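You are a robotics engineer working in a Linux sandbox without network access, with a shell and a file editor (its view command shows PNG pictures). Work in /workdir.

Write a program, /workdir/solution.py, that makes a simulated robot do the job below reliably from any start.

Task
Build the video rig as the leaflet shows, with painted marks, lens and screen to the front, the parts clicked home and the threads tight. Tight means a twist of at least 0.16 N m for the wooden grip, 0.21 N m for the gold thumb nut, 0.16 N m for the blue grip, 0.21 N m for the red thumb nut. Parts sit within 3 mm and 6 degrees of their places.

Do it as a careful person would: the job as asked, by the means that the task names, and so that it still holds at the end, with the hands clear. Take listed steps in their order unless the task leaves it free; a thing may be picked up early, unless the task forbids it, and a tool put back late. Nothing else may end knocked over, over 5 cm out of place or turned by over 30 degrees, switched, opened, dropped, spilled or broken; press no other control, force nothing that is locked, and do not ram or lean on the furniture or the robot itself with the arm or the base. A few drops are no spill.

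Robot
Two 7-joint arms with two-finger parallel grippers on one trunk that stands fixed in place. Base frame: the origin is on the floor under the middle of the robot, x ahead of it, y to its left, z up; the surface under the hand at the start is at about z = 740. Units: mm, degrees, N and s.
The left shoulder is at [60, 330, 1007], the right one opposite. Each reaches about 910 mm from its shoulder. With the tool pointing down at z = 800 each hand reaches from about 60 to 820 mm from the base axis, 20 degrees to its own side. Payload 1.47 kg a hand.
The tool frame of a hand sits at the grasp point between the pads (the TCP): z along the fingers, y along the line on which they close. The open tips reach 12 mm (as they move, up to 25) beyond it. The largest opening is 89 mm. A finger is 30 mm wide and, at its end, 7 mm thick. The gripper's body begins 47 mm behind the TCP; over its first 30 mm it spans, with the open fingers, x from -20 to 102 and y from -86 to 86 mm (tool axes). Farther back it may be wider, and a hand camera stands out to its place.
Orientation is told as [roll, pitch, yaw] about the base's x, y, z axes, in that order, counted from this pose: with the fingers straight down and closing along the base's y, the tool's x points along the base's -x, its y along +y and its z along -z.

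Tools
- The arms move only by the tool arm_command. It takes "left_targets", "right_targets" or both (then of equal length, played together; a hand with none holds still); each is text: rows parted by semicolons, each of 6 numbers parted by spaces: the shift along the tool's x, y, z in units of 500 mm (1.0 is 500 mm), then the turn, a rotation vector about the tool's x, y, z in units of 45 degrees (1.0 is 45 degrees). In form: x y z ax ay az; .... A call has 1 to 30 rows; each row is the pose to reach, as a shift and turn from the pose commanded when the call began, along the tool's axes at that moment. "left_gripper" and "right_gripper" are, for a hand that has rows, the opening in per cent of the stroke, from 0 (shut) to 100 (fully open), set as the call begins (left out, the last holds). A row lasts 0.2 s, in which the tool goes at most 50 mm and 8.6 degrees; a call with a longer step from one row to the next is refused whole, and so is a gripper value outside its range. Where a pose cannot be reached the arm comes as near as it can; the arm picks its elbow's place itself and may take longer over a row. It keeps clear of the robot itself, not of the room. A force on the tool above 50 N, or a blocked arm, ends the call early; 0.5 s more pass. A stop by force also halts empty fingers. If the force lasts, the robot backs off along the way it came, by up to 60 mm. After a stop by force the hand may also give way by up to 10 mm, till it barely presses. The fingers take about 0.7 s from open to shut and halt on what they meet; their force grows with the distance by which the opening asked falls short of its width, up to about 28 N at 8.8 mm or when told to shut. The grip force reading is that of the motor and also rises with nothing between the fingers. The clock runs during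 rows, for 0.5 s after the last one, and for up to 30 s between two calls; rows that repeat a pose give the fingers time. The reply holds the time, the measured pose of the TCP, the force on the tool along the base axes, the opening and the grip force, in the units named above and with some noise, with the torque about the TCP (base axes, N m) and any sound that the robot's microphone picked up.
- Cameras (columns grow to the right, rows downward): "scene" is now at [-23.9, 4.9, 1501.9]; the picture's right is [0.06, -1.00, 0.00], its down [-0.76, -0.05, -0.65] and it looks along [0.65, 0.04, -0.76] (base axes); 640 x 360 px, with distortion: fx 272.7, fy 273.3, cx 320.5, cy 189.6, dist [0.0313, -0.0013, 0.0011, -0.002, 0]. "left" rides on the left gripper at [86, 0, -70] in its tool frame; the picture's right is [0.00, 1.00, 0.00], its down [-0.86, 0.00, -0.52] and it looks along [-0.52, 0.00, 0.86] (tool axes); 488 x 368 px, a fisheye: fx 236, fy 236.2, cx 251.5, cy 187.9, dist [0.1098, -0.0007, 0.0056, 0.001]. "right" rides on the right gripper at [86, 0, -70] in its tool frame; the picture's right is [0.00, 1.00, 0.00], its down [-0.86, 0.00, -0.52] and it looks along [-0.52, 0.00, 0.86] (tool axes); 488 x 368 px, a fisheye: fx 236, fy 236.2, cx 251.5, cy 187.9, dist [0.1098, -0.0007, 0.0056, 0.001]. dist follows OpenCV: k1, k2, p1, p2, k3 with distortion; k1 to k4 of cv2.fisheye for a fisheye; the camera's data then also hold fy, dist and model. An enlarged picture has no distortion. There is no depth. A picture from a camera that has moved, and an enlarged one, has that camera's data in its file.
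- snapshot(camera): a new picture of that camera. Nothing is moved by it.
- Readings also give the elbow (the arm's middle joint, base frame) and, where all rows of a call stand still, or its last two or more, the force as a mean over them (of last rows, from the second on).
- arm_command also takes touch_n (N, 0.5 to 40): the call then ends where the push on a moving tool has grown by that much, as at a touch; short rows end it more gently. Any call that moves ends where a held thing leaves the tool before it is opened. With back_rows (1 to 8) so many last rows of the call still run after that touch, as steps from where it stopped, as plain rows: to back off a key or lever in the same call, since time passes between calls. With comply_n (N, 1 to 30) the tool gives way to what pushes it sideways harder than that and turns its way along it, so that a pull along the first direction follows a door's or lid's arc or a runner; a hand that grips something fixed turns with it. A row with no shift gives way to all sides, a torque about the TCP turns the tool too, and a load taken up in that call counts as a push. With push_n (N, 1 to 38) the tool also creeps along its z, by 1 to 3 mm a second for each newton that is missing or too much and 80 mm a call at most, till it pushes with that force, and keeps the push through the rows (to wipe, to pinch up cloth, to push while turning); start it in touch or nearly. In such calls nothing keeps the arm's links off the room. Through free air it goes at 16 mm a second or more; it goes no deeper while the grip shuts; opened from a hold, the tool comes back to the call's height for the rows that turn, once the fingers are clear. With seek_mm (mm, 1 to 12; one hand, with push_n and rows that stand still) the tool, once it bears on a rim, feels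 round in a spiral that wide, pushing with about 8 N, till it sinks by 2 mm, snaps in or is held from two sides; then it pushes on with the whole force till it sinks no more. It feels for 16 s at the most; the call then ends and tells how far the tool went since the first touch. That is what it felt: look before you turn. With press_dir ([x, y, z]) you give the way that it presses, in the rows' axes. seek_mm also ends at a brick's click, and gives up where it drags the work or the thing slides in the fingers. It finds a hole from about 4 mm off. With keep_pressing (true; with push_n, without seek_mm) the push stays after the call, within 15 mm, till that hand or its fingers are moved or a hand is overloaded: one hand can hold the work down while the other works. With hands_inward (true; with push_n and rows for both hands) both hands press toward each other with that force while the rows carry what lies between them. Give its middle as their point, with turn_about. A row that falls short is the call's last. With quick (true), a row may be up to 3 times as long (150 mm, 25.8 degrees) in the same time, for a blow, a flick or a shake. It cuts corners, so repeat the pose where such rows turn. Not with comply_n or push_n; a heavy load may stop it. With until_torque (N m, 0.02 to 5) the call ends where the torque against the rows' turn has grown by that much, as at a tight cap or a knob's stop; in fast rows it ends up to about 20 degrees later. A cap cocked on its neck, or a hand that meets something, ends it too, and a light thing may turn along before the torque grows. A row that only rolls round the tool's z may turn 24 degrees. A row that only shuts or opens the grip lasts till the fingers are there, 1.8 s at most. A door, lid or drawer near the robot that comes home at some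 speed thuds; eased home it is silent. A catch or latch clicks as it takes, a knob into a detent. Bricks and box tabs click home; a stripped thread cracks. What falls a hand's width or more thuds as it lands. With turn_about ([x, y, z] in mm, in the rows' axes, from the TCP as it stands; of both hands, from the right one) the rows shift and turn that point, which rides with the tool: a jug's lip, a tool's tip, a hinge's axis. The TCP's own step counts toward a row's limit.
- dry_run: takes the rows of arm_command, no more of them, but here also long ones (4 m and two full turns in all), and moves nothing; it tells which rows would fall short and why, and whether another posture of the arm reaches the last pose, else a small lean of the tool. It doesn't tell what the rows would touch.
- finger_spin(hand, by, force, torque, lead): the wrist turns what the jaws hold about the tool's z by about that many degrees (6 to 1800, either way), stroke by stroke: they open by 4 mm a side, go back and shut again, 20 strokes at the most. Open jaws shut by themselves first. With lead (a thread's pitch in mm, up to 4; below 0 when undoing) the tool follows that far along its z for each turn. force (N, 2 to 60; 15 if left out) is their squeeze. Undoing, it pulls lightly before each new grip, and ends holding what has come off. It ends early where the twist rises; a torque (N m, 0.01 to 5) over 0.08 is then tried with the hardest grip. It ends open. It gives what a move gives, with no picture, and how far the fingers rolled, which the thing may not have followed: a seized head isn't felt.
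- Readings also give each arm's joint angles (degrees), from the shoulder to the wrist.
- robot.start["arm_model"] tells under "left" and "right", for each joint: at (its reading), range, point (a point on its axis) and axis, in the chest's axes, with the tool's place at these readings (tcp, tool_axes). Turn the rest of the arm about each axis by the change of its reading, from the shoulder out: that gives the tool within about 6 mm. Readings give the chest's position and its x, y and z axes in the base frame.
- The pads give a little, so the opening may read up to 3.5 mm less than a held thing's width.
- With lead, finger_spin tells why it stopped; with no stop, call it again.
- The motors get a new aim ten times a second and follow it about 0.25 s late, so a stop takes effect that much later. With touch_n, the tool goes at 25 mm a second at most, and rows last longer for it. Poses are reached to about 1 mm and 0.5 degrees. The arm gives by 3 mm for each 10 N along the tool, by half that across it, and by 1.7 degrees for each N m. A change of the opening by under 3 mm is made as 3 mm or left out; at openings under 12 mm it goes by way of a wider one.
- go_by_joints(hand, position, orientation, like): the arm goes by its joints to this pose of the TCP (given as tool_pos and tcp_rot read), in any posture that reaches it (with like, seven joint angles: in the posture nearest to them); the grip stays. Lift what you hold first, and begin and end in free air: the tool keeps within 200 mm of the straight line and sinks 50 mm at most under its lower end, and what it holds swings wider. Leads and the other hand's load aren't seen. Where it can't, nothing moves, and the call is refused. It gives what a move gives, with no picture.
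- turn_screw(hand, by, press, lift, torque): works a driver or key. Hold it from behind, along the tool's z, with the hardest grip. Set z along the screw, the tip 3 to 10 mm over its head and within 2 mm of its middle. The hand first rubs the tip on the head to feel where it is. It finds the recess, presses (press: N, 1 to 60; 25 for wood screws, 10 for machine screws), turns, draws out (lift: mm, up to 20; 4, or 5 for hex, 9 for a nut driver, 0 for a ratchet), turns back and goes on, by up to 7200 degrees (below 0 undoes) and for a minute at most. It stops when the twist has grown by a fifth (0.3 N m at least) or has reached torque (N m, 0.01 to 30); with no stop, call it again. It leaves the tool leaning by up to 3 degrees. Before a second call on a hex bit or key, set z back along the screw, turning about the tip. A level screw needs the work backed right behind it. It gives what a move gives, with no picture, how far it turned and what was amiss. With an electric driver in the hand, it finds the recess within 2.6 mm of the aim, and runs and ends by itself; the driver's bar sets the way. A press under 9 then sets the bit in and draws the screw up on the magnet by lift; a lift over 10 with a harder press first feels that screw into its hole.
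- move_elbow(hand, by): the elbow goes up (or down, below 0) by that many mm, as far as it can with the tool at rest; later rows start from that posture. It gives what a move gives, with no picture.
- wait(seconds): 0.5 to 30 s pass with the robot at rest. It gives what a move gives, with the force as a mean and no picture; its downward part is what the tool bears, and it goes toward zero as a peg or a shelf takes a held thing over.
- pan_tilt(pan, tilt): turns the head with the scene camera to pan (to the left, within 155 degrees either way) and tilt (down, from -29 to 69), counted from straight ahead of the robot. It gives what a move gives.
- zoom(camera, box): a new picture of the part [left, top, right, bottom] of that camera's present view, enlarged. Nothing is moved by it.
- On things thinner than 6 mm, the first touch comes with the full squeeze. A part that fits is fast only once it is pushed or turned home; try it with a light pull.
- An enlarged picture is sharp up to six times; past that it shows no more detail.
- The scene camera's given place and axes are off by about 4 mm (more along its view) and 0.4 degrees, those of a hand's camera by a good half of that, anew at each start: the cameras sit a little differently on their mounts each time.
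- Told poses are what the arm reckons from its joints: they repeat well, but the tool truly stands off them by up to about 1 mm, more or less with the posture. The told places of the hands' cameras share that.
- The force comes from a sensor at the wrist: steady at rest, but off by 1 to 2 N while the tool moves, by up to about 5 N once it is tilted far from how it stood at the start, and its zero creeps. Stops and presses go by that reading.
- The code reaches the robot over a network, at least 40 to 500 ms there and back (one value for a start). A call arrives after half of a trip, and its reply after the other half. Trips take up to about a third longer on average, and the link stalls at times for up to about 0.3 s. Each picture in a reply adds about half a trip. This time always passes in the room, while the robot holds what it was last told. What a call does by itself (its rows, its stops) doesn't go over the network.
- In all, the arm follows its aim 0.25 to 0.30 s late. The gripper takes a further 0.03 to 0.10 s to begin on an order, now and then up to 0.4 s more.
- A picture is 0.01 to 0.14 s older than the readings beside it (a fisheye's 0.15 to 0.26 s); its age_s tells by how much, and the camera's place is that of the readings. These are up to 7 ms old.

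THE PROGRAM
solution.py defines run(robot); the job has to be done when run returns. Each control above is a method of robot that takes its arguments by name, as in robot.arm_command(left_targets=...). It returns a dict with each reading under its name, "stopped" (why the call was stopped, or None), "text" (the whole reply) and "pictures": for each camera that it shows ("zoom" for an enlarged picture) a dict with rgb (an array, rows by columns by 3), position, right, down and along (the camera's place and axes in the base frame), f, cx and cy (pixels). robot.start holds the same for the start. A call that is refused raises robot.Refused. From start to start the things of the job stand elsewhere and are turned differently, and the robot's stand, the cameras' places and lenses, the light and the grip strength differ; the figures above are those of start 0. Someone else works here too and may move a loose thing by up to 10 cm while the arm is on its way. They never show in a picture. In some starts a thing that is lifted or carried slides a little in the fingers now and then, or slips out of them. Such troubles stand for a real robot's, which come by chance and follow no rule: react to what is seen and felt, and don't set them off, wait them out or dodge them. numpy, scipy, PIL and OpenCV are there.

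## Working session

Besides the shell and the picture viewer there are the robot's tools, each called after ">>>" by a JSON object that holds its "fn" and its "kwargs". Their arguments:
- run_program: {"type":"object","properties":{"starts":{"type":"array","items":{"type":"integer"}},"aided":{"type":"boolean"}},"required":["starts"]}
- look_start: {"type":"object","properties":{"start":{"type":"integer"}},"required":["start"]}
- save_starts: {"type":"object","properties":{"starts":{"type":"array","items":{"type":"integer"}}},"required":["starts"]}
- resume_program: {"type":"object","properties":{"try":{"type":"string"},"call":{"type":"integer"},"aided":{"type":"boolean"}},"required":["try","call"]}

Start 0 reads:
t: 0.0
left_tool_pos: [447.9, 117.1, 1015.9]
left_tcp_rot: [0.0, 0.0, 0.0]
left_contact_force: [0.0, 0.0, 0.0]
left_ft_torque: [0.0, 0.0, 0.0]
left_gripper_width: 88.8
left_grasp_force: 0.0
left_joint angles: [27.0, -6.7, 1.7, 116.2, 0.2, 70.5, -151.4]
left_elbow: [75.1, 320.9, 1304.0]
right_tool_pos: [397.2, -237.8, 1077.4]
right_tcp_rot: [0.0, 0.0, 0.0]
right_contact_force: [0.0, 0.0, 0.0]
right_ft_torque: [0.0, 0.0, 0.0]
right_gripper_width: 88.8
right_grasp_force: 0.1
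right_joint angles: [76.5, -39.0, -42.9, 121.5, -25.4, 89.1, -139.0]
right_elbow: [59.0, -487.9, 1259.1]
chest position: [-0.0, -0.0, 1007.1]
chest axes: [[1.0, 0.0004, 0.0], [-0.0004, 1.0, 0.0], [0.0, 0.0, 1.0]]
head pan, tilt: [3.6, 49.5]
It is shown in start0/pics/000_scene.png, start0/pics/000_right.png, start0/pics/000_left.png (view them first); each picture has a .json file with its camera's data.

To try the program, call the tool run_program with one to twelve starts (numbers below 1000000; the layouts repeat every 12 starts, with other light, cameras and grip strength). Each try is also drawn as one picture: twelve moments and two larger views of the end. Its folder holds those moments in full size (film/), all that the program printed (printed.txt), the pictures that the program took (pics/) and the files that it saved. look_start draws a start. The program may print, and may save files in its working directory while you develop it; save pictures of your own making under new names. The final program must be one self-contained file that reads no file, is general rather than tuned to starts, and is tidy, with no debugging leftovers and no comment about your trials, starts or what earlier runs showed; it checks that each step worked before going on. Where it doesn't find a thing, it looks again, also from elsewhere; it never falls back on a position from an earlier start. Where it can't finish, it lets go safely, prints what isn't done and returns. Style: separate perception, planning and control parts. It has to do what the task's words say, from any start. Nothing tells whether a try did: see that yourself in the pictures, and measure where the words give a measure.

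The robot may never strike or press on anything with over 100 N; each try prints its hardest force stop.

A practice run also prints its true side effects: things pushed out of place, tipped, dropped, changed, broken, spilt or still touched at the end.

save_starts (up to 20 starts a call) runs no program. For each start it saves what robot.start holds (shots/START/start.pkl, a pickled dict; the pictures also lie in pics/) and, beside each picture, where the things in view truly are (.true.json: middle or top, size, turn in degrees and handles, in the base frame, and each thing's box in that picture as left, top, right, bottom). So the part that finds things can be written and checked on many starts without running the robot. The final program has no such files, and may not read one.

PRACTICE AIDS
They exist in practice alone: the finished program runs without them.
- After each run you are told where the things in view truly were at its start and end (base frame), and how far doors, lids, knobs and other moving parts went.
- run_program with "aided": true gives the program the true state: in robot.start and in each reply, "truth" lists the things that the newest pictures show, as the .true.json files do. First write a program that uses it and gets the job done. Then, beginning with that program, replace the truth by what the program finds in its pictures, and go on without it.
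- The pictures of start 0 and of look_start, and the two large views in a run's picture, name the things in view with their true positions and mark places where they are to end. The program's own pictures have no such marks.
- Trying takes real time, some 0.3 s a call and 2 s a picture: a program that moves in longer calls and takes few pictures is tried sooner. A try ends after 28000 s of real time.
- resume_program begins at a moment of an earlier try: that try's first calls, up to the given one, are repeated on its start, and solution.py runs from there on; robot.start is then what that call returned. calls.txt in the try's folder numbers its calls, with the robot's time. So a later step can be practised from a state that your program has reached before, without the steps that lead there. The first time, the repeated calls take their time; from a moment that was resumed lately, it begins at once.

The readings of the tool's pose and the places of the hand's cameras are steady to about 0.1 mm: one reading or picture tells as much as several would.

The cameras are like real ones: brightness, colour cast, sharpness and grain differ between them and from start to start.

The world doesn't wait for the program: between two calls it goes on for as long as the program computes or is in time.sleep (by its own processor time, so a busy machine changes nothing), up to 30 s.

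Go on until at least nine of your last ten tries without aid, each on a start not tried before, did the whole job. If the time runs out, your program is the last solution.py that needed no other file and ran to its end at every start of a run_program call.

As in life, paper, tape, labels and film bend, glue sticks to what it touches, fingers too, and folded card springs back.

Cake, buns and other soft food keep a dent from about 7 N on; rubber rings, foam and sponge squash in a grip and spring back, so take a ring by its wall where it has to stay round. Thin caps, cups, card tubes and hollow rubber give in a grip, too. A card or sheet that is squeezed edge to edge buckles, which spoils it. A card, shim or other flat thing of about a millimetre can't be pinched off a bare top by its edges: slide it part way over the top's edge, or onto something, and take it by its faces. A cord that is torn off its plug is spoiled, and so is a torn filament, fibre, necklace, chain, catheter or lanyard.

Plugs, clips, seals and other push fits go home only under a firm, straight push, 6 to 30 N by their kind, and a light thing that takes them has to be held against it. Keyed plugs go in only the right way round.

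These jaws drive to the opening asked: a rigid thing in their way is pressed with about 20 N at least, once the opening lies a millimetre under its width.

```bash
cd /workdir; ls -laR . | head -50; cat start0/pics/*.json; nproc; free -g; python3 -V; pip list 2>/dev/null
```

```text
.:
total 16
drwxr-xr-x  4 agent agent 4096 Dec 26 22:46 .
drwxr-xr-x 22 root  root  4096 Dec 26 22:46 ..
drwxr-xr-x  2 agent agent 4096 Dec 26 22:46 pics
drwxr-xr-x  3 agent agent 4096 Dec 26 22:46 start0

./pics:
total 8
drwxr-xr-x 2 agent agent 4096 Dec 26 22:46 .
drwxr-xr-x 4 agent agent 4096 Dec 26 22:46 ..

./start0:
total 12
drwxr-xr-x 3 agent agent 4096 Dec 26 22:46 .
drwxr-xr-x 4 agent agent 4096 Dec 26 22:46 ..
drwxr-xr-x 2 agent agent 4096 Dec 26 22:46 pics

./start0/pics:
total 844
drwxr-xr-x 2 agent agent   4096 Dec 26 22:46 .
drwxr-xr-x 3 agent agent   4096 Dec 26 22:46 ..
-rw-r--r-- 1 agent agent    268 Jan  1  1970 000_left.json
-rw-r--r-- 1 agent agent 266699 Jan  1  1970 000_left.png
-rw-r--r-- 1 agent agent    271 Jan  1  1970 000_right.json
-rw-r--r-- 1 agent agent 291079 Jan  1  1970 000_right.png
-rw-r--r-- 1 agent agent    271 Jan  1  1970 000_scene.json
-rw-r--r-- 1 agent agent 278232 Jan  1  1970 000_scene.png
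{"position": [361.4, 117.3, 1086.3], "right": [-0.0007, 1.0, 0.0001], "down": [0.8556, 0.0006, 0.5177], "along": [0.5177, 0.0005, -0.8556], "f": 236.0, "cx": 251.5, "cy": 187.9, "fy": 236.2, "dist": [0.1098, -0.0007, 0.0056, 0.001], "model": "fisheye", "age_s": 0.203}{"position": [312.1, -238.0, 1147.7], "right": [-0.0004, 1.0, -0.0006], "down": [0.8551, 0.0007, 0.5184], "along": [0.5184, -0.0003, -0.8551], "f": 236.0, "cx": 251.5, "cy": 187.9, "fy": 236.2, "dist": [0.1098, -0.0007, 0.0056, 0.001], "model": "fisheye", "age_s": 0.241}{"position": [-23.9, 4.9, 1501.9], "right": [0.0624, -0.998, 0.0], "down": [-0.7587, -0.0475, -0.6497], "along": [0.6485, 0.0406, -0.7602], "f": 272.7, "cx": 320.5, "cy": 189.6, "fy": 273.3, "dist": [0.0313, -0.0013, 0.0011, -0.002, 0], "model": "radial", "age_s": 0.113}2
               total        used        free      shared  buff/cache   available
Mem:               3           0           3           0           0           3
Swap:              0           0           0
Python 3.13.15
```

View /workdir/start0/pics/000_scene.png

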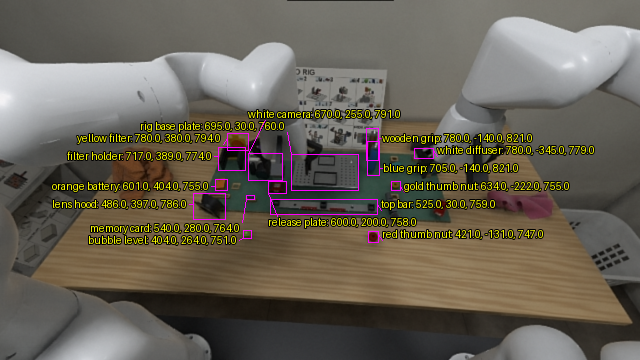

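View /workdir/start0/pics/000_left.png

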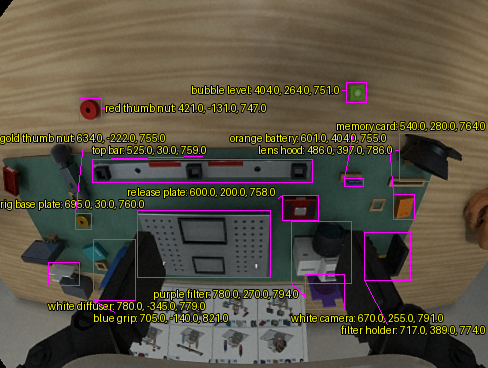

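View /workdir/start0/pics/000_right.png

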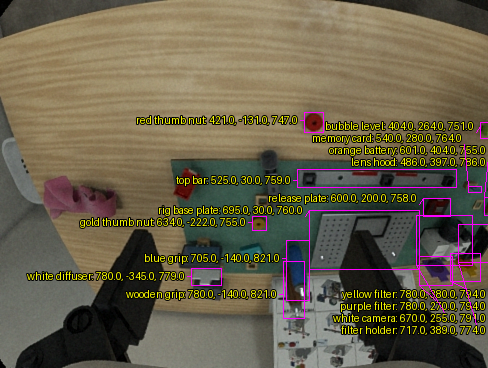

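>>> {"fn": "save_starts", "kwargs": {"starts": [0,1,2,3,4,5,6,7,8,9,10,11]}}

```text
shots/0: start.pkl, pics/000_scene.true.json, pics/000_right.true.json, pics/000_left.true.json
shots/1: start.pkl, pics/000_scene.true.json, pics/000_right.true.json, pics/000_left.true.json
shots/2: start.pkl, pics/000_scene.true.json, pics/000_right.true.json, pics/000_left.true.json
shots/3: start.pkl, pics/000_scene.true.json, pics/000_right.true.json, pics/000_left.true.json
shots/4: start.pkl, pics/000_scene.true.json, pics/000_right.true.json, pics/000_left.true.json
shots/5: start.pkl, pics/000_scene.true.json, pics/000_right.true.json, pics/000_left.true.json
shots/6: start.pkl, pics/000_scene.true.json, pics/000_right.true.json, pics/000_left.true.json
shots/7: start.pkl, pics/000_scene.true.json, pics/000_right.true.json, pics/000_left.true.json
shots/8: start.pkl, pics/000_scene.true.json, pics/000_right.true.json, pics/000_left.true.json
shots/9: start.pkl, pics/000_scene.true.json, pics/000_right.true.json, pics/000_left.true.json
shots/10: start.pkl, pics/000_scene.true.json, pics/000_right.true.json, pics/000_left.true.json
shots/11: start.pkl, pics/000_scene.true.json, pics/000_right.true.json, pics/000_left.true.json
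```

>>> {"fn": "look_start", "kwargs": {"start": 1}}

```text
t: 0.0
left_tool_pos: [439.1, 146.1, 1025.1]
left_tcp_rot: [0.0, 0.0, 0.0]
left_contact_force: [0.0, 0.0, 0.0]
left_ft_torque: [0.0, 0.0, 0.0]
left_gripper_width: 88.8
left_grasp_force: 0.0
left_joint angles: [40.1, -11.3, -13.0, 119.1, -2.7, 71.9, -151.9]
left_elbow: [62.0, 343.9, 1303.8]
right_tool_pos: [588.0, -305.4, 996.8]
right_tcp_rot: [0.0, 0.0, 0.0]
right_contact_force: [0.0, 0.0, 0.0]
right_ft_torque: [0.0, 0.0, 0.0]
right_gripper_width: 88.8
right_grasp_force: 0.1
right_joint angles: [118.1, -44.9, -89.8, 96.3, -45.0, 85.7, -147.3]
right_elbow: [204.0, -486.9, 1214.8]
chest position: [-0.0, 0.1, 1007.2]
chest axes: [[1.0, 0.0004, 0.0], [-0.0004, 1.0, 0.0], [0.0, 0.0, 1.0]]
head pan, tilt: [7.4, 51.1]
pictures: runs/002_start1/pics/000_scene.png, runs/002_start1/pics/000_right.png, runs/002_start1/pics/000_left.png
```

```bash
cd /workdir; cat shots/0/pics/000_scene.true.json; echo; python3 -c "
import pickle
s=pickle.load(open('shots/0/start.pkl','rb'))
for k,v in s.items():
    if k=='pictures':
        for c,p in v.items(): print(c,{a:(b if a!='rgb' else b.shape) for a,b in p.items()})
    else: print(k,repr(v))
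"
```

```text
{"time_s": 0.0, "things": [{"name": "rig base plate", "centre": [695.0, 30.0, 760.0], "size": [240.0, 170.0, 25.0], "yaw": -90.0, "tilt": 0, "foot_top_z": [748.0, 773.0], "box": [291, 154, 358, 190]}, {"name": "yellow filter", "centre": [780.0, 380.0, 794.0], "size": [64.0, 5.0, 92.0], "yaw": -90.0, "tilt": 0, "foot_top_z": [748.0, 840.0], "box": [227, 133, 248, 150]}, {"name": "purple filter", "centre": [780.0, 270.0, 794.0], "size": [64.0, 5.0, 92.0], "yaw": -90.0, "tilt": 0, "foot_top_z": [748.0, 840.0]}, {"name": "lens hood", "centre": [486.0, 397.0, 786.0], "size": [68.0, 41.0, 86.0], "yaw": 67.0, "tilt": 12, "foot_top_z": [740.0, 832.0], "box": [193, 193, 225, 219]}, {"name": "top bar", "centre": [525.0, 30.0, 759.0], "size": [360.0, 28.0, 23.0], "yaw": -90.0, "tilt": 0, "foot_top_z": [748.0, 771.0], "box": [270, 199, 377, 214]}, {"name": "white diffuser", "centre": [780.0, -345.0, 779.0], "size": [66.0, 4.0, 62.0], "yaw": -90.0, "tilt": 0, "foot_top_z": [748.0, 810.0], "box": [414, 148, 433, 158]}, {"name": "release plate", "centre": [600.0, 200.0, 758.0], "size": [56.0, 42.0, 19.0], "yaw": -90.0, "tilt": 0, "foot_top_z": [748.0, 767.0], "box": [268, 181, 286, 193]}, {"name": "white camera", "centre": [670.0, 255.0, 791.0], "size": [112.0, 84.0, 86.0], "yaw": -90.0, "tilt": 0, "foot_top_z": [748.0, 834.0], "box": [248, 153, 282, 180]}, {"name": "orange battery", "centre": [601.0, 404.0, 755.0], "size": [30.0, 15.0, 44.0], "yaw": 99.0, "tilt": 90, "foot_top_z": [748.0, 763.0], "box": [215, 179, 227, 190]}, {"name": "memory card", "centre": [540.0, 280.0, 764.0], "size": [24.0, 2.0, 32.0], "yaw": -90.0, "tilt": 0, "foot_top_z": [748.0, 780.0], "box": [246, 195, 254, 199]}, {"name": "bubble level", "centre": [404.0, 264.0, 751.0], "size": [21.0, 21.0,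 22.0], "yaw": 101.0, "tilt": 0, "foot_top_z": [740.0, 762.0], "box": [243, 230, 251, 238]}, {"name": "filter holder", "centre": [717.0, 389.0, 774.0], "size": [76.0, 52.0, 78.0], "yaw": -86.0, "tilt": 90, "foot_top_z": [748.0, 800.0], "box": [218, 147, 245, 170]}, {"name": "wooden grip", "centre": [780.0, -140.0, 821.0], "size": [30.0, 30.0, 146.0], "yaw": -90.0, "tilt": 0, "foot_top_z": [748.0, 894.0], "box": [366, 128, 378, 160]}, {"name": "gold thumb nut", "centre": [634.0, -222.0, 755.0], "size": [29.0, 29.0, 15.0], "yaw": 169.0, "tilt": 0, "foot_top_z": [748.0, 763.0], "box": [391, 181, 400, 190]}, {"name": "blue grip", "centre": [705.0, -140.0, 821.0], "size": [30.0, 30.0, 146.0], "yaw": -90.0, "tilt": 0, "foot_top_z": [748.0, 894.0], "box": [367, 141, 379, 175]}, {"name": "red thumb nut", "centre": [421.0, -131.0, 747.0], "size": [29.0, 29.0, 15.0], "yaw": -100.0, "tilt": 0, "foot_top_z": [740.0, 755.0], "box": [368, 231, 378, 242]}]}
stopped None
text 't: 0.0\nleft_tool_pos: [447.9, 117.1, 1015.9]\nleft_tcp_rot: [0.0, 0.0, 0.0]\nleft_contact_force: [0.0, 0.0, 0.0]\nleft_ft_torque: [0.0, 0.0, 0.0]\nleft_gripper_width: 88.8\nleft_grasp_force: 0.0\nleft_joint angles: [27.0, -6.7, 1.7, 116.2, 0.2, 70.5, -151.4]\nleft_elbow: [75.1, 320.9, 1304.0]\nright_tool_pos: [397.2, -237.8, 1077.4]\nright_tcp_rot: [0.0, 0.0, 0.0]\nright_contact_force: [0.0, 0.0, 0.0]\nright_ft_torque: [0.0, 0.0, 0.0]\nright_gripper_width: 88.8\nright_grasp_force: 0.1\nright_joint angles: [76.5, -39.0, -42.9, 121.5, -25.4, 89.1, -139.0]\nright_elbow: [59.0, -487.9, 1259.1]\nchest position: [-0.0, -0.0, 1007.1]\nchest axes: [[1.0, 0.0004, 0.0], [-0.0004, 1.0, 0.0], [0.0, 0.0, 1.0]]\nhead pan, tilt: [3.6, 49.5]'
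t 0.0
left_tool_pos [447.9, 117.1, 1015.9]
left_tcp_rot [0.0, 0.0, 0.0]
left_contact_force [0.0, 0.0, 0.0]
left_ft_torque [0.0, 0.0, 0.0]
left_gripper_width 88.8
left_grasp_force 0.0
left_joint angles [27.0, -6.7, 1.7, 116.2, 0.2, 70.5, -151.4]
left_elbow [75.1, 320.9, 1304.0]
right_tool_pos [397.2, -237.8, 1077.4]
right_tcp_rot [0.0, 0.0, 0.0]
right_contact_force [0.0, 0.0, 0.0]
right_ft_torque [0.0, 0.0, 0.0]
right_gripper_width 88.8
right_grasp_force 0.1
right_joint angles [76.5, -39.0, -42.9, 121.5, -25.4, 89.1, -139.0]
right_elbow [59.0, -487.9, 1259.1]
chest position [-0.0, -0.0, 1007.1]
chest axes [[1.0, 0.0004, 0.0], [-0.0004, 1.0, 0.0], [0.0, 0.0, 1.0]]
head pan, tilt [3.6, 49.5]
scene {'position': array([ -23.9,    4.9, 1501.9]), 'right': array([ 0.0624, -0.998 ,  0.    ]), 'down': array([-0.7587, -0.0475, -0.6497]), 'along': array([ 0.6485,  0.0406, -0.7602]), 'f': 272.7, 'cx': 320.5, 'cy': 189.6, 'fy': 273.3, 'dist': array([ 0.0313, -0.0013,  0.0011, -0.002 ,  0.    ]), 'model': 'radial', 'age_s': 0.113, 'rgb': (360, 640, 3)}
right {'position': array([ 312.1, -238. , 1147.7]), 'right': array([-4.e-04,  1.e+00, -6.e-04]), 'down': array([8.551e-01, 7.000e-04, 5.184e-01]), 'along': array([ 5.184e-01, -3.000e-04, -8.551e-01]), 'f': 236.0, 'cx': 251.5, 'cy': 187.9, 'fy': 236.2, 'dist': array([ 0.1098, -0.0007,  0.0056,  0.001 ]), 'model': 'fisheye', 'age_s': 0.241, 'rgb': (368, 488, 3)}
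left {'position': array([ 361.4,  117.3, 1086.3]), 'right': array([-7.e-04,  1.e+00,  1.e-04]), 'down': array([8.556e-01, 6.000e-04, 5.177e-01]), 'along': array([ 5.177e-01,  5.000e-04, -8.556e-01]), 'f': 236.0, 'cx': 251.5, 'cy': 187.9, 'fy': 236.2, 'dist': array([ 0.1098, -0.0007,  0.0056,  0.001 ]), 'model': 'fisheye', 'age_s': 0.203, 'rgb': (368, 488, 3)}
arm_model {'left': {'at': [27.0, -6.7, 1.7, 116.24, 0.19, 70.48, -151.36], 'range': [[-175.0, 175.0], [-116.0, 118.0], [-175.0, 175.0], [-3.0, 181.0], [-175.0, 175.0], [-95.0, 178.0], [-175.0, 175.0]], 'point': [[60.0, 330.0, 0.0], [60.0, 330.0, 0.0], [29.5, 345.5, 291.0], [75.3, 320.5, 297.1], [381.2, 153.2, 255.6], [381.2, 153.2, 255.6], [447.9, 116.9, 158.6]], 'axis': [[0.0, 0.0, -1.0], [0.4539, 0.891, 0.0], [0.104, -0.053, -0.9932], [0.48, 0.8773, 0.0035], [-0.8273, 0.4513, 0.3344], [0.479, 0.8778, 0.0003], [0.0001, -0.0004, 1.0]], 'slides': [False, False, False, False, False, False, False], 'tcp': [447.9, 116.9, 8.8], 'tool_axes': [[-1.0, -0.0004, 0.0001], [-0.0004, 1.0, 0.0004], [-0.0001, 0.0004, -1.0]]}, 'right': {'at': [76.51, -38.96, -42.91, 121.54, -25.38, 89.15, -138.99], 'range': [[-175.0, 175.0], [-116.0, 118.0], [-175.0, 175.0], [-3.0, 181.0], [-175.0, 175.0], [-95.0, 178.0], [-175.0, 175.0]], 'point': [[60.0, -330.0, 0.0], [60.0, -330.0, 0.0], [17.0, -509.2, 227.8], [58.7, -488.4, 252.0], [339.6, -288.0, 317.2], [339.6, -288.0, 317.2], [397.0, -238.1, 220.2]], 'axis': [[0.0, 0.0, 1.0], [-0.9724, 0.2333, 0.0], [-0.1467, -0.6115, 0.7776], [-0.5887, 0.6857, 0.4281], [0.7543, 0.6564, -0.0142], [-0.6565, 0.7543, -0.0004], [0.0008, 0.0001, -1.0]], 'slides': [False, False, False, False, False, False, False], 'tcp': [397.1, -238.1, 70.4], 'tool_axes': [[-1.0, -0.0005, -0.0008], [-0.0005, 1.0, 0.0001], [0.0008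, 0.0001, -1.0]]}}
```

View /workdir/runs/002_start1/pics/000_scene.png

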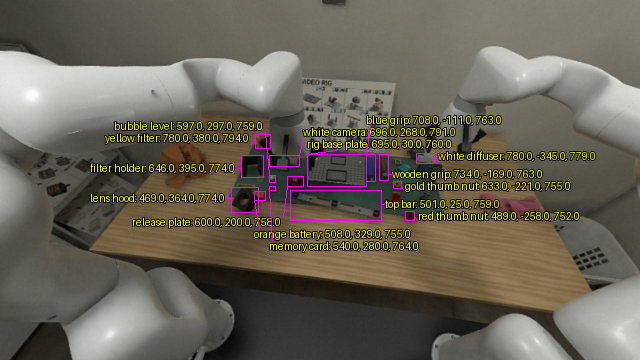

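```bash
cd /workdir; python3 - <<'E'
import json,glob
for s in range(12):
    d={}
    for f in glob.glob(f'shots/{s}/pics/*.true.json'):
        for t in json.load(open(f))['things']:
            d[t['name']]=t
    print('== start',s)
    for n in sorted(d):
        t=d[n]
        print('  %-18s'%n,t['centre'],t['size'],t['yaw'],t['tilt'],t['foot_top_z'],{k:v for k,v in t.items() if k not in('name','centre','size','yaw','tilt','foot_top_z','box')} or '')
E
cat > solution.py <<'E'
import numpy as np, os, sys
from scipy.spatial.transform import Rotation as Rot
R0=np.diag([-1.,1.,-1.])
def run(robot):
    print(os.getcwd(), os.listdir('.'), [a for a in dir(robot) if not a.startswith('_')])
    r=robot.go_by_joints(hand='left',position=[350,550,1050],orientation=[0,0,0])
    print(r['text'])
    r=robot.go_by_joints(hand='right',position=[350,-550,1050],orientation=[0,0,0])
    print(r['text'])
    r=robot.pan_tilt(pan=0,tilt=40)
    print(r['text'])
    r=robot.snapshot(camera='scene')
    for box in ([265,95,385,185],[260,100,330,150],[320,100,390,150],[260,140,330,190],[320,140,390,190],[180,160,320,290],[320,160,460,290]):
        r=robot.zoom(camera='scene',box=box)
        print(r['text']); print({k:(v if k!='rgb' else v.shape) for k,v in r['pictures']['zoom'].items()})
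E
```

```text
== start 0
  blue grip          [705.0, -140.0, 821.0] [30.0, 30.0, 146.0] -90.0 0 [748.0, 894.0] 
  bubble level       [404.0, 264.0, 751.0] [21.0, 21.0, 22.0] 101.0 0 [740.0, 762.0] 
  filter holder      [717.0, 389.0, 774.0] [76.0, 52.0, 78.0] -86.0 90 [748.0, 800.0] 
  gold thumb nut     [634.0, -222.0, 755.0] [29.0, 29.0, 15.0] 169.0 0 [748.0, 763.0] 
  lens hood          [486.0, 397.0, 786.0] [68.0, 41.0, 86.0] 67.0 12 [740.0, 832.0] 
  memory card        [540.0, 280.0, 764.0] [24.0, 2.0, 32.0] -90.0 0 [748.0, 780.0] 
  orange battery     [601.0, 404.0, 755.0] [30.0, 15.0, 44.0] 99.0 90 [748.0, 763.0] 
  purple filter      [780.0, 270.0, 794.0] [64.0, 5.0, 92.0] -90.0 0 [748.0, 840.0] 
  red thumb nut      [421.0, -131.0, 747.0] [29.0, 29.0, 15.0] -100.0 0 [740.0, 755.0] 
  release plate      [600.0, 200.0, 758.0] [56.0, 42.0, 19.0] -90.0 0 [748.0, 767.0] 
  rig base plate     [695.0, 30.0, 760.0] [240.0, 170.0, 25.0] -90.0 0 [748.0, 773.0] 
  top bar            [525.0, 30.0, 759.0] [360.0, 28.0, 23.0] -90.0 0 [748.0, 771.0] 
  white camera       [670.0, 255.0, 791.0] [112.0, 84.0, 86.0] -90.0 0 [748.0, 834.0] 
  white diffuser     [780.0, -345.0, 779.0] [66.0, 4.0, 62.0] -90.0 0 [748.0, 810.0] 
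  wooden grip        [780.0, -140.0, 821.0] [30.0, 30.0, 146.0] -90.0 0 [748.0, 894.0] 
  yellow filter      [780.0, 380.0, 794.0] [64.0, 5.0, 92.0] -90.0 0 [748.0, 840.0] 
== start 1
  blue grip          [708.0, -111.0, 763.0] [30.0, 30.0, 146.0] 95.0 90 [742.0, 784.0] 
  bubble level       [597.0, 297.0, 759.0] [21.0, 21.0, 22.0] -39.0 0 [748.0, 770.0] 
  filter holder      [646.0, 395.0, 774.0] [76.0, 52.0, 78.0] -77.0 90 [748.0, 800.0] 
  gold thumb nut     [633.0, -221.0, 755.0] [29.0, 29.0, 15.0] 176.0 0 [748.0, 763.0] 
  lens hood          [469.0, 364.0, 774.0] [68.0, 41.0, 86.0] 67.0 66 [738.0, 810.0] 
  memory card        [540.0, 280.0, 764.0] [24.0, 2.0, 32.0] -90.0 0 [748.0, 780.0] 
  orange battery     [508.0, 329.0, 755.0] [30.0, 15.0, 44.0] -174.0 90 [748.0, 763.0] 
  purple filter      [780.0, 270.0, 794.0] [64.0, 5.0, 92.0] -90.0 0 [748.0, 840.0] 
  red thumb nut      [489.0, -258.0, 752.0] [29.0, 29.0, 15.0] -10.0 43 [736.0, 769.0] 
  release plate      [600.0, 200.0, 758.0] [56.0, 42.0, 19.0] -90.0 0 [748.0, 767.0] 
  rig base plate     [695.0, 30.0, 760.0] [240.0, 170.0, 25.0] -90.0 0 [748.0, 773.0] 
  top bar            [501.0, 25.0, 759.0] [360.0, 28.0, 23.0] 81.0 0 [748.0, 771.0] 
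  white camera       [696.0, 268.0, 791.0] [112.0, 84.0, 86.0] -90.0 0 [748.0, 834.0] 
  white diffuser     [780.0, -345.0, 779.0] [66.0, 4.0, 62.0] -90.0 0 [748.0, 810.0] 
  wooden grip        [734.0, -169.0, 763.0] [30.0, 30.0, 146.0] 93.0 90 [742.0, 784.0] 
  yellow filter      [780.0, 380.0, 794.0] [64.0, 5.0, 92.0] -90.0 0 [748.0, 840.0] 
== start 2
  blue grip          [694.0, -120.0, 763.0] [30.0, 30.0, 146.0] 111.0 90 [744.0, 782.0] 
  bubble level       [618.0, 406.0, 759.0] [21.0, 21.0, 22.0] -96.0 0 [748.0, 770.0] 
  filter holder      [698.0, 458.0, 773.0] [76.0, 52.0, 78.0] 4.0 79 [740.0, 806.0] 
  gold thumb nut     [640.0, -262.0, 755.0] [29.0, 29.0, 15.0] 29.0 0 [748.0, 763.0] 
  lens hood          [532.0, 395.0, 791.0] [68.0, 41.0, 86.0] -90.0 0 [748.0, 834.0] 
  memory card        [540.0, 280.0, 764.0] [24.0, 2.0, 32.0] -90.0 0 [748.0, 780.0] 
  orange battery     [387.0, 413.0, 747.0] [30.0, 15.0, 44.0] 102.0 90 [740.0, 755.0] 
  purple filter      [780.0, 270.0, 794.0] [64.0, 5.0, 92.0] -90.0 0 [748.0, 840.0] 
  red thumb nut      [603.0, -150.0, 755.0] [29.0, 29.0, 15.0] -70.0 0 [748.0, 763.0] 
  release plate      [733.0, 358.0, 758.0] [56.0, 42.0, 19.0] 66.0 0 [748.0, 767.0] 
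  rig base plate     [695.0, 30.0, 760.0] [240.0, 170.0, 25.0] -90.0 0 [748.0, 773.0] 
  top bar            [410.0, 44.0, 751.0] [360.0, 28.0, 23.0] 86.0 0 [740.0, 763.0] 
  white camera       [632.0, 259.0, 791.0] [112.0, 84.0, 86.0] 167.0 0 [748.0, 834.0] 
  white diffuser     [780.0, -345.0, 779.0] [66.0, 4.0, 62.0] -90.0 0 [748.0, 810.0] 
  wooden grip        [746.0, -133.0, 821.0] [30.0, 30.0, 146.0] 52.0 0 [748.0, 894.0] 
  yellow filter      [780.0, 380.0, 794.0] [64.0, 5.0, 92.0] -90.0 0 [748.0, 840.0] 
== start 3
  blue grip          [705.0, -90.0, 821.0] [30.0, 30.0, 146.0] -90.0 0 [748.0, 894.0] 
  bubble level       [395.0, 341.0, 751.0] [21.0, 21.0, 22.0] -158.0 0 [740.0, 762.0] 
  filter holder      [690.0, 445.0, 787.0] [76.0, 52.0, 78.0] -90.0 0 [748.0, 826.0] 
  gold thumb nut     [635.0, -85.0, 755.0] [29.0, 29.0, 15.0] -90.0 0 [748.0, 763.0] 
  lens hood          [602.0, 467.0, 788.0] [68.0, 41.0, 86.0] 114.0 9 [742.0, 833.0] 
  memory card        [540.0, 330.0, 764.0] [24.0, 2.0, 32.0] -90.0 0 [748.0, 780.0] 
  orange battery     [567.0, 378.0, 755.0] [30.0, 15.0, 44.0] 6.0 90 [748.0, 763.0] 
  purple filter      [780.0, 320.0, 794.0] [64.0, 5.0, 92.0] -90.0 0 [748.0, 840.0] 
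  red thumb nut      [521.0, -133.0, 755.0] [29.0, 29.0, 15.0] 23.0 0 [748.0, 763.0] 
  release plate      [600.0, 250.0, 758.0] [56.0, 42.0, 19.0] -90.0 0 [748.0, 767.0] 
  rig base plate     [695.0, 80.0, 760.0] [240.0, 170.0, 25.0] -90.0 0 [748.0, 773.0] 
  top bar            [464.0, 128.0, 756.0] [360.0, 28.0, 23.0] 98.0 7 [740.0, 772.0] 
  white camera       [670.0, 305.0, 791.0] [112.0, 84.0, 86.0] -90.0 0 [748.0, 834.0] 
  white diffuser     [780.0, -295.0, 779.0] [66.0, 4.0, 62.0] -90.0 0 [748.0, 810.0] 
  wooden grip        [780.0, -90.0, 821.0] [30.0, 30.0, 146.0] -90.0 0 [748.0, 894.0] 
  yellow filter      [780.0, 430.0, 794.0] [64.0, 5.0, 92.0] -90.0 0 [748.0, 840.0] 
== start 4
  blue grip          [764.0, -206.0, 763.0] [30.0, 30.0, 146.0] 75.0 90 [748.0, 778.0] 
  bubble level       [626.0, 333.0, 759.0] [21.0, 21.0, 22.0] 46.0 0 [748.0, 770.0] 
  filter holder      [719.0, 319.0, 774.0] [76.0, 52.0, 78.0] -112.0 90 [748.0, 800.0] 
  gold thumb nut     [629.0, -447.0, 752.0] [29.0, 29.0, 15.0] -39.0 40 [733.0, 771.0] 
  lens hood          [353.0, 284.0, 760.0] [68.0, 41.0, 86.0] -28.0 90 [740.0, 780.0] 
  memory card        [540.0, 230.0, 764.0] [24.0, 2.0, 32.0] -90.0 0 [748.0, 780.0] 
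  orange battery     [390.0, 215.0, 747.0] [30.0, 15.0, 44.0] -133.0 90 [740.0, 755.0] 
  purple filter      [780.0, 220.0, 794.0] [64.0, 5.0, 92.0] -90.0 0 [748.0, 840.0] 
  red thumb nut      [502.0, -266.0, 755.0] [29.0, 29.0, 15.0] -112.0 0 [748.0, 763.0] 
  release plate      [600.0, 150.0, 758.0] [56.0, 42.0, 19.0] -90.0 0 [748.0, 767.0] 
  rig base plate     [695.0, -20.0, 760.0] [240.0, 170.0, 25.0] -90.0 0 [748.0, 773.0] 
  top bar            [525.0, -20.0, 759.0] [360.0, 28.0, 23.0] -90.0 0 [748.0, 771.0] 
  white camera       [670.0, 205.0, 791.0] [112.0, 84.0, 86.0] -90.0 0 [748.0, 834.0] 
  white diffuser     [780.0, -395.0, 779.0] [66.0, 4.0, 62.0] -90.0 0 [748.0, 810.0] 
  wooden grip        [692.0, -233.0, 763.0] [30.0, 30.0, 146.0] -160.0 90 [748.0, 778.0] 
  yellow filter      [780.0, 330.0, 794.0] [64.0, 5.0, 92.0] -90.0 0 [748.0, 840.0] 
== start 5
  blue grip          [705.0, -140.0, 821.0] [30.0, 30.0, 146.0] -90.0 0 [748.0, 894.0] 
  bubble level       [450.0, 386.0, 751.0] [21.0, 21.0, 22.0] -38.0 0 [740.0, 762.0] 
  filter holder      [694.0, 374.0, 774.0] [76.0, 52.0, 78.0] 48.0 90 [748.0, 800.0] 
  gold thumb nut     [644.0, -231.0, 755.0] [29.0, 29.0, 15.0] -167.0 0 [748.0, 763.0] 
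  lens hood          [505.0, 399.0, 785.0] [68.0, 41.0, 86.0] 90.0 7 [740.0, 830.0] 
  memory card        [540.0, 280.0, 764.0] [24.0, 2.0, 32.0] -90.0 0 [748.0, 780.0] 
  orange battery     [581.0, 318.0, 755.0] [30.0, 15.0, 44.0] -120.0 90 [748.0, 763.0] 
  purple filter      [780.0, 270.0, 794.0] [64.0, 5.0, 92.0] -90.0 0 [748.0, 840.0] 
  red thumb nut      [507.0, -230.0, 755.0] [29.0, 29.0, 15.0] -83.0 0 [748.0, 763.0] 
  release plate      [600.0, 200.0, 758.0] [56.0, 42.0, 19.0] -90.0 0 [748.0, 767.0] 
  rig base plate     [695.0, 30.0, 760.0] [240.0, 170.0, 25.0] -90.0 0 [748.0, 773.0] 
  top bar            [525.0, 30.0, 759.0] [360.0, 28.0, 23.0] -90.0 0 [748.0, 771.0] 
  white camera       [670.0, 255.0, 791.0] [112.0, 84.0, 86.0] -90.0 0 [748.0, 834.0] 
  white diffuser     [780.0, -345.0, 779.0] [66.0, 4.0, 62.0] -90.0 0 [748.0, 810.0] 
  wooden grip        [780.0, -140.0, 821.0] [30.0, 30.0, 146.0] -90.0 0 [748.0, 894.0] 
  yellow filter      [780.0, 380.0, 794.0] [64.0, 5.0, 92.0] -90.0 0 [748.0, 840.0] 
== start 6
  blue grip          [705.0, -140.0, 821.0] [30.0, 30.0, 146.0] -90.0 0 [748.0, 894.0] 
  bubble level       [601.0, 327.0, 759.0] [21.0, 21.0, 22.0] -106.0 0 [748.0, 770.0] 
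  filter holder      [698.0, 417.0, 774.0] [76.0, 52.0, 78.0] 13.0 90 [748.0, 800.0] 
  gold thumb nut     [635.0, -135.0, 755.0] [29.0, 29.0, 15.0] -90.0 0 [748.0, 763.0] 
  lens hood          [362.0, 296.0, 760.0] [68.0, 41.0, 86.0] -63.0 90 [740.0, 780.0] 
  memory card        [540.0, 280.0, 764.0] [24.0, 2.0, 32.0] -90.0 0 [748.0, 780.0] 
  orange battery     [628.0, 422.0, 755.0] [30.0, 15.0, 44.0] -63.0 90 [748.0, 763.0] 
  purple filter      [780.0, 270.0, 794.0] [64.0, 5.0, 92.0] -90.0 0 [748.0, 840.0] 
  red thumb nut      [502.0, -210.0, 755.0] [29.0, 29.0, 15.0] 146.0 0 [748.0, 763.0] 
  release plate      [600.0, 200.0, 758.0] [56.0, 42.0, 19.0] -90.0 0 [748.0, 767.0] 
  rig base plate     [695.0, 30.0, 760.0] [240.0, 170.0, 25.0] -90.0 0 [748.0, 773.0] 
  top bar            [435.0, 91.0, 756.0] [360.0, 28.0, 23.0] 66.0 3 [740.0, 772.0] 
  white camera       [670.0, 255.0, 791.0] [112.0, 84.0, 86.0] -90.0 0 [748.0, 834.0] 
  white diffuser     [780.0, -345.0, 779.0] [66.0, 4.0, 62.0] -90.0 0 [748.0, 810.0] 
  wooden grip        [780.0, -140.0, 821.0] [30.0, 30.0, 146.0] -90.0 0 [748.0, 894.0] 
  yellow filter      [780.0, 380.0, 794.0] [64.0, 5.0, 92.0] -90.0 0 [748.0, 840.0] 
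== start 7
  blue grip          [723.0, -148.0, 763.0] [30.0, 30.0, 146.0] 126.0 90 [748.0, 778.0] 
  bubble level       [427.0, 281.0, 751.0] [21.0, 21.0, 22.0] -28.0 0 [740.0, 762.0] 
  filter holder      [683.0, 363.0, 774.0] [76.0, 52.0, 78.0] -88.0 90 [748.0, 800.0] 
  gold thumb nut     [635.0, -135.0, 755.0] [29.0, 29.0, 15.0] -90.0 0 [748.0, 763.0] 
  lens hood          [438.0, 340.0, 760.0] [68.0, 41.0, 86.0] 74.0 90 [740.0, 780.0] 
  memory card        [540.0, 280.0, 764.0] [24.0, 2.0, 32.0] -90.0 0 [748.0, 780.0] 
  orange battery     [581.0, 315.0, 755.0] [30.0, 15.0, 44.0] 66.0 90 [748.0, 763.0] 
  purple filter      [780.0, 270.0, 794.0] [64.0, 5.0, 92.0] -90.0 0 [748.0, 840.0] 
  red thumb nut      [575.0, -135.0, 755.0] [29.0, 29.0, 15.0] -90.0 0 [748.0, 763.0] 
  release plate      [600.0, 200.0, 758.0] [56.0, 42.0, 19.0] -90.0 0 [748.0, 767.0] 
  rig base plate     [695.0, 30.0, 760.0] [240.0, 170.0, 25.0] -90.0 0 [748.0, 773.0] 
  top bar            [490.0, 92.0, 758.0] [360.0, 28.0, 23.0] 93.0 17 [740.0, 777.0] 
  white camera       [670.0, 255.0, 791.0] [112.0, 84.0, 86.0] -90.0 0 [748.0, 834.0] 
  white diffuser     [780.0, -345.0, 779.0] [66.0, 4.0, 62.0] -90.0 0 [748.0, 810.0] 
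  wooden grip        [797.0, -155.0, 763.0] [30.0, 30.0, 146.0] -36.0 90 [742.0, 784.0] 
  yellow filter      [780.0, 380.0, 794.0] [64.0, 5.0, 92.0] -90.0 0 [748.0, 840.0] 
== start 8
  blue grip          [767.0, -160.0, 763.0] [30.0, 30.0, 146.0] -123.0 90 [745.0, 780.0] 
  bubble level       [426.0, 352.0, 751.0] [21.0, 21.0, 22.0] 108.0 0 [740.0, 762.0] 
  filter holder      [677.0, 451.0, 772.0] [76.0, 52.0, 78.0] -81.0 93 [740.0, 805.0] 
  gold thumb nut     [646.0, -399.0, 749.0] [29.0, 29.0, 15.0] 126.0 14 [737.0, 761.0] 
  lens hood          [600.0, 404.0, 788.0] [68.0, 41.0, 86.0] -114.0 9 [742.0, 833.0] 
  memory card        [540.0, 280.0, 764.0] [24.0, 2.0, 32.0] -90.0 0 [748.0, 780.0] 
  orange battery     [486.0, 425.0, 753.0] [30.0, 15.0, 44.0] 106.0 76 [740.0, 767.0] 
  purple filter      [780.0, 270.0, 794.0] [64.0, 5.0, 92.0] -90.0 0 [748.0, 840.0] 
  red thumb nut      [549.0, -337.0, 755.0] [29.0, 29.0, 15.0] 77.0 0 [748.0, 763.0] 
  release plate      [600.0, 200.0, 758.0] [56.0, 42.0, 19.0] -90.0 0 [748.0, 767.0] 
  rig base plate     [695.0, 30.0, 760.0] [240.0, 170.0, 25.0] -90.0 0 [748.0, 773.0] 
  top bar            [472.0, 66.0, 758.0] [360.0, 28.0, 23.0] -70.0 5 [740.0, 775.0] 
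  white camera       [715.0, 252.0, 791.0] [112.0, 84.0, 86.0] -90.0 0 [748.0, 834.0] 
  white diffuser     [780.0, -345.0, 779.0] [66.0, 4.0, 62.0] -90.0 0 [748.0, 810.0] 
  wooden grip        [710.0, -191.0, 763.0] [30.0, 30.0, 146.0] -101.0 90 [744.0, 782.0] 
  yellow filter      [780.0, 380.0, 794.0] [64.0, 5.0, 92.0] -90.0 0 [748.0, 840.0] 
== start 9
  blue grip          [682.0, -52.0, 821.0] [30.0, 30.0, 146.0] -178.0 0 [748.0, 894.0] 
  bubble level       [364.0, 454.0, 751.0] [21.0, 21.0, 22.0] -144.0 0 [740.0, 762.0] 
  filter holder      [658.0, 491.0, 774.0] [76.0, 52.0, 78.0] 178.0 90 [748.0, 800.0] 
  gold thumb nut     [630.0, -47.0, 755.0] [29.0, 29.0, 15.0] -90.0 0 [748.0, 763.0] 
  lens hood          [482.0, 388.0, 784.0] [68.0, 41.0, 86.0] 77.0 3 [740.0, 828.0] 
  memory card        [535.0, 368.0, 764.0] [24.0, 2.0, 32.0] -90.0 0 [748.0, 780.0] 
  orange battery     [522.0, 488.0, 770.0] [30.0, 15.0, 44.0] -82.0 0 [748.0, 792.0] 
  purple filter      [775.0, 358.0, 794.0] [64.0, 5.0, 92.0] -90.0 0 [748.0, 840.0] 
  red thumb nut      [604.0, -121.0, 755.0] [29.0, 29.0, 15.0] 84.0 0 [748.0, 763.0] 
  release plate      [595.0, 288.0, 758.0] [56.0, 42.0, 19.0] -90.0 0 [748.0, 767.0] 
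  rig base plate     [690.0, 118.0, 760.0] [240.0, 170.0, 25.0] -90.0 0 [748.0, 773.0] 
  top bar            [438.0, 134.0, 757.0] [360.0, 28.0, 23.0] -57.0 3 [740.0, 774.0] 
  white camera       [691.0, 354.0, 791.0] [112.0, 84.0, 86.0] -74.0 0 [748.0, 834.0] 
  white diffuser     [775.0, -257.0, 779.0] [66.0, 4.0, 62.0] -90.0 0 [748.0, 810.0] 
  wooden grip        [775.0, -52.0, 821.0] [30.0, 30.0, 146.0] -90.0 0 [748.0, 894.0] 
  yellow filter      [774.0, 468.0, 794.0] [64.0, 5.0, 92.0] -90.0 0 [748.0, 840.0] 
== start 10
  blue grip          [705.0, -140.0, 821.0] [30.0, 30.0, 146.0] -90.0 0 [748.0, 894.0] 
  bubble level       [370.0, 382.0, 751.0] [21.0, 21.0, 22.0] 39.0 0 [740.0, 762.0] 
  filter holder      [715.0, 425.0, 774.0] [76.0, 52.0, 78.0] 120.0 90 [748.0, 800.0] 
  gold thumb nut     [635.0, -135.0, 755.0] [29.0, 29.0, 15.0] -90.0 0 [748.0, 763.0] 
  lens hood          [607.0, 419.0, 788.0] [68.0, 41.0, 86.0] -91.0 9 [742.0, 833.0] 
  memory card        [540.0, 280.0, 764.0] [24.0, 2.0, 32.0] -90.0 0 [748.0, 780.0] 
  orange battery     [582.0, 302.0, 755.0] [30.0, 15.0, 44.0] -104.0 90 [748.0, 763.0] 
  purple filter      [780.0, 270.0, 794.0] [64.0, 5.0, 92.0] -90.0 0 [748.0, 840.0] 
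  red thumb nut      [589.0, -162.0, 755.0] [29.0, 29.0, 15.0] -159.0 0 [748.0, 763.0] 
  release plate      [600.0, 200.0, 758.0] [56.0, 42.0, 19.0] -90.0 0 [748.0, 767.0] 
  rig base plate     [695.0, 30.0, 760.0] [240.0, 170.0, 25.0] -90.0 0 [748.0, 773.0] 
  top bar            [426.0, 115.0, 751.0] [360.0, 28.0, 23.0] 103.0 0 [740.0, 763.0] 
  white camera       [670.0, 255.0, 791.0] [112.0, 84.0, 86.0] -90.0 0 [748.0, 834.0] 
  white diffuser     [780.0, -345.0, 779.0] [66.0, 4.0, 62.0] -90.0 0 [748.0, 810.0] 
  wooden grip        [780.0, -140.0, 821.0] [30.0, 30.0, 146.0] -90.0 0 [748.0, 894.0] 
  yellow filter      [780.0, 380.0, 794.0] [64.0, 5.0, 92.0] -90.0 0 [748.0, 840.0] 
== start 11
  blue grip          [694.0, -165.0, 763.0] [30.0, 30.0, 146.0] 94.0 90 [748.0, 778.0] 
  bubble level       [600.0, 408.0, 759.0] [21.0, 21.0, 22.0] -134.0 0 [748.0, 770.0] 
  filter holder      [696.0, 436.0, 774.0] [76.0, 52.0, 78.0] 110.0 90 [748.0, 800.0] 
  gold thumb nut     [635.0, -135.0, 755.0] [29.0, 29.0, 15.0] -90.0 0 [748.0, 763.0] 
  lens hood          [482.0, 367.0, 786.0] [68.0, 41.0, 86.0] 151.0 10 [737.0, 835.0] 
  memory card        [540.0, 280.0, 764.0] [24.0, 2.0, 32.0] -90.0 0 [748.0, 780.0] 
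  orange battery     [573.0, 310.0, 755.0] [30.0, 15.0, 44.0] 37.0 90 [748.0, 763.0] 
  purple filter      [780.0, 270.0, 794.0] [64.0, 5.0, 92.0] -90.0 0 [748.0, 840.0] 
  red thumb nut      [514.0, -248.0, 755.0] [29.0, 29.0, 15.0] -158.0 0 [748.0, 763.0] 
  release plate      [600.0, 200.0, 758.0] [56.0, 42.0, 19.0] -90.0 0 [748.0, 767.0] 
  rig base plate     [695.0, 30.0, 760.0] [240.0, 170.0, 25.0] -90.0 0 [748.0, 773.0] 
  top bar            [525.0, 30.0, 759.0] [360.0, 28.0, 23.0] -90.0 0 [748.0, 771.0] 
  white camera       [670.0, 255.0, 791.0] [112.0, 84.0, 86.0] -90.0 0 [748.0, 834.0] 
  white diffuser     [780.0, -345.0, 779.0] [66.0, 4.0, 62.0] -90.0 0 [748.0, 810.0] 
  wooden grip        [780.0, -140.0, 821.0] [30.0, 30.0, 146.0] -90.0 0 [748.0, 894.0] 
  yellow filter      [780.0, 380.0, 794.0] [64.0, 5.0, 92.0] -90.0 0 [748.0, 840.0] 
```

>>> {"fn": "run_program", "kwargs": {"starts": [0], "aided": true}}

```text
start 0: the program ran to its end; ended at 10 s after 11 calls; force stops 0; side effects: none; picture: runs/003_start0/film.png
truly, at the start (base frame, mm): rig base plate middle [695.0, 30.0, 760.0], turned -90.0 degrees; yellow filter middle [780.0, 380.0, 794.0], turned -90.0 degrees; purple filter middle [780.0, 270.0, 794.0], turned -90.0 degrees; lens hood middle [486.0, 397.0, 786.0], turned 67.0 degrees; top bar middle [525.0, 30.0, 759.0], turned -90.0 degrees; white diffuser middle [780.0, -345.0, 779.0], turned -90.0 degrees; release plate middle [600.0, 200.0, 758.0], turned -90.0 degrees; white camera middle [670.0, 255.0, 791.0], turned -90.0 degrees; orange battery middle [601.0, 404.0, 755.0], turned 99.0 degrees; memory card middle [540.0, 280.0, 764.0], turned -90.0 degrees; bubble level middle [404.0, 264.0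, 751.0], turned 101.0 degrees; filter holder middle [717.0, 389.0, 774.0], turned -86.0 degrees; wooden grip middle [780.0, -140.0, 821.0], turned -90.0 degrees; gold thumb nut middle [634.0, -222.0, 755.0], turned 169.0 degrees; blue grip middle [705.0, -140.0, 821.0], turned -90.0 degrees; red thumb nut middle [421.0, -131.0, 747.0], turned -100.0 degrees
truly, at the end (base frame, mm): rig base plate middle [695.0, 30.0, 760.0], turned -90.0 degrees; yellow filter middle [780.0, 380.0, 794.0], turned -90.0 degrees; purple filter middle [780.0, 270.0, 794.0], turned -90.0 degrees; lens hood middle [486.0, 397.0, 786.0], turned 67.0 degrees; top bar middle [525.0, 30.0, 759.0], turned -90.0 degrees; white diffuser middle [780.0, -345.0, 779.0], turned -90.0 degrees; release plate middle [600.0, 200.0, 758.0], turned -90.0 degrees; white camera middle [670.0, 255.0, 791.0], turned -90.0 degrees; orange battery middle [601.0, 404.0, 755.0], turned 99.0 degrees; memory card middle [540.0, 280.0, 764.0], turned -90.0 degrees; bubble level middle [404.0, 264.0, 751.0], turned 101.0 degrees; filter holder middle [717.0, 389.0, 774.0], turned -86.0 degrees; wooden grip middle [780.0, -140.0, 821.0], turned -90.0 degrees; gold thumb nut middle [634.0, -222.0, 755.0], turned 169.0 degrees; blue grip middle [705.0, -140.0, 821.0], turned -90.0 degrees; red thumb nut middle [421.0, -131.0, 747.0], turned -100.0 degrees
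t_gripper_width: 88.8
right_grasp_force: 0.2
right_joint angles: [62.2, -72.9, -51.1, 119.5, -53.6, 112.0, -164.9]
right_elbow: [-29.9, -587.9, 1124.9]
chest position: [-0.0, -0.0, 1007.1]
chest axes: [[1.0, 0.0, 0.0], [0.0, 1.0, 0.0], [0.0, 0.0, 1.0]]
head pan, tilt: [-0.1, 40.0]
4.00 times; it has an f, cx and cy of its own
{'position': array([-1.6000e+01, -1.0000e-01,  1.5155e+03]), 'right': array([-0.0014, -1.    ,  0.    ]), 'down': array([-0.6431,  0.0009, -0.7658]), 'along': array([ 0.7658, -0.0011, -0.6431]), 'f': 1091.6, 'cx': 301.7, 'cy': 376.6, 'age_s': 0.099, 'rgb': (358, 640, 3)}
7.20 times; it has an f, cx and cy of its own
{'position': array([-1.6000e+01, -1.0000e-01,  1.5155e+03]), 'right': array([-0.0014, -1.    ,  0.    ]), 'down': array([-0.6431,  0.0009, -0.7658]), 'along': array([ 0.7658, -0.0011, -0.6431]), 'f': 1963.8, 'cx': 502.7, 'cy': 642.2, 'age_s': 0.131, 'rgb': (358, 640, 3)}
7.21 times; it has an f, cx and cy of its own
{'position': array([-1.6000e+01, -1.0000e-01,  1.5155e+03]), 'right': array([-0.0014, -1.    ,  0.    ]), 'down': array([-0.6431,  0.0009, -0.7658]), 'along': array([ 0.7658, -0.0011, -0.6431]), 'f': 1967.1, 'cx': 71.3, 'cy': 643.3, 'age_s': 0.1, 'rgb': (358, 640, 3)}
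7.19 times; it has an f, cx and cy of its own
{'position': array([-1.6000e+01, -1.0000e-01,  1.5155e+03]), 'right': array([-0.0014, -1.    ,  0.    ]), 'down': array([-0.6431,  0.0009, -0.7658]), 'along': array([ 0.7658, -0.0011, -0.6431]), 'f': 1960.6, 'cx': 502.7, 'cy': 355.3, 'age_s': 0.122, 'rgb': (358, 640, 3)}
7.19 times; it has an f, cx and cy of its own
{'position': array([-1.6000e+01, -1.0000e-01,  1.5155e+03]), 'right': array([-0.0014, -1.    ,  0.    ]), 'down': array([-0.6431,  0.0009, -0.7658]), 'along': array([ 0.7658, -0.0011, -0.6431]), 'f': 1960.6, 'cx': 72.1, 'cy': 355.3, 'age_s': 0.104, 'rgb': (358, 640, 3)}
2.78 times; it has an f, cx and cy of its own
{'position': array([-1.6000e+01, -1.0000e-01,  1.5155e+03]), 'right': array([-0.0014, -1.    ,  0.    ]), 'down': array([-0.6431,  0.0009, -0.7658]), 'along': array([ 0.7658, -0.0011, -0.6431]), 'f': 756.9, 'cx': 513.3, 'cy': 81.8, 'age_s': 0.127, 'rgb': (358, 640, 3)}
2.78 times; it has an f, cx and cy of its own
{'position': array([-1.6000e+01, -1.0000e-01,  1.5155e+03]), 'right': array([-0.0014, -1.    ,  0.    ]), 'down': array([-0.6431,  0.0009, -0.7658]), 'along': array([ 0.7658, -0.0011, -0.6431]), 'f': 756.9, 'cx': 128.0, 'cy': 81.8, 'age_s': 0.102, 'rgb': (358, 640, 3)}
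```

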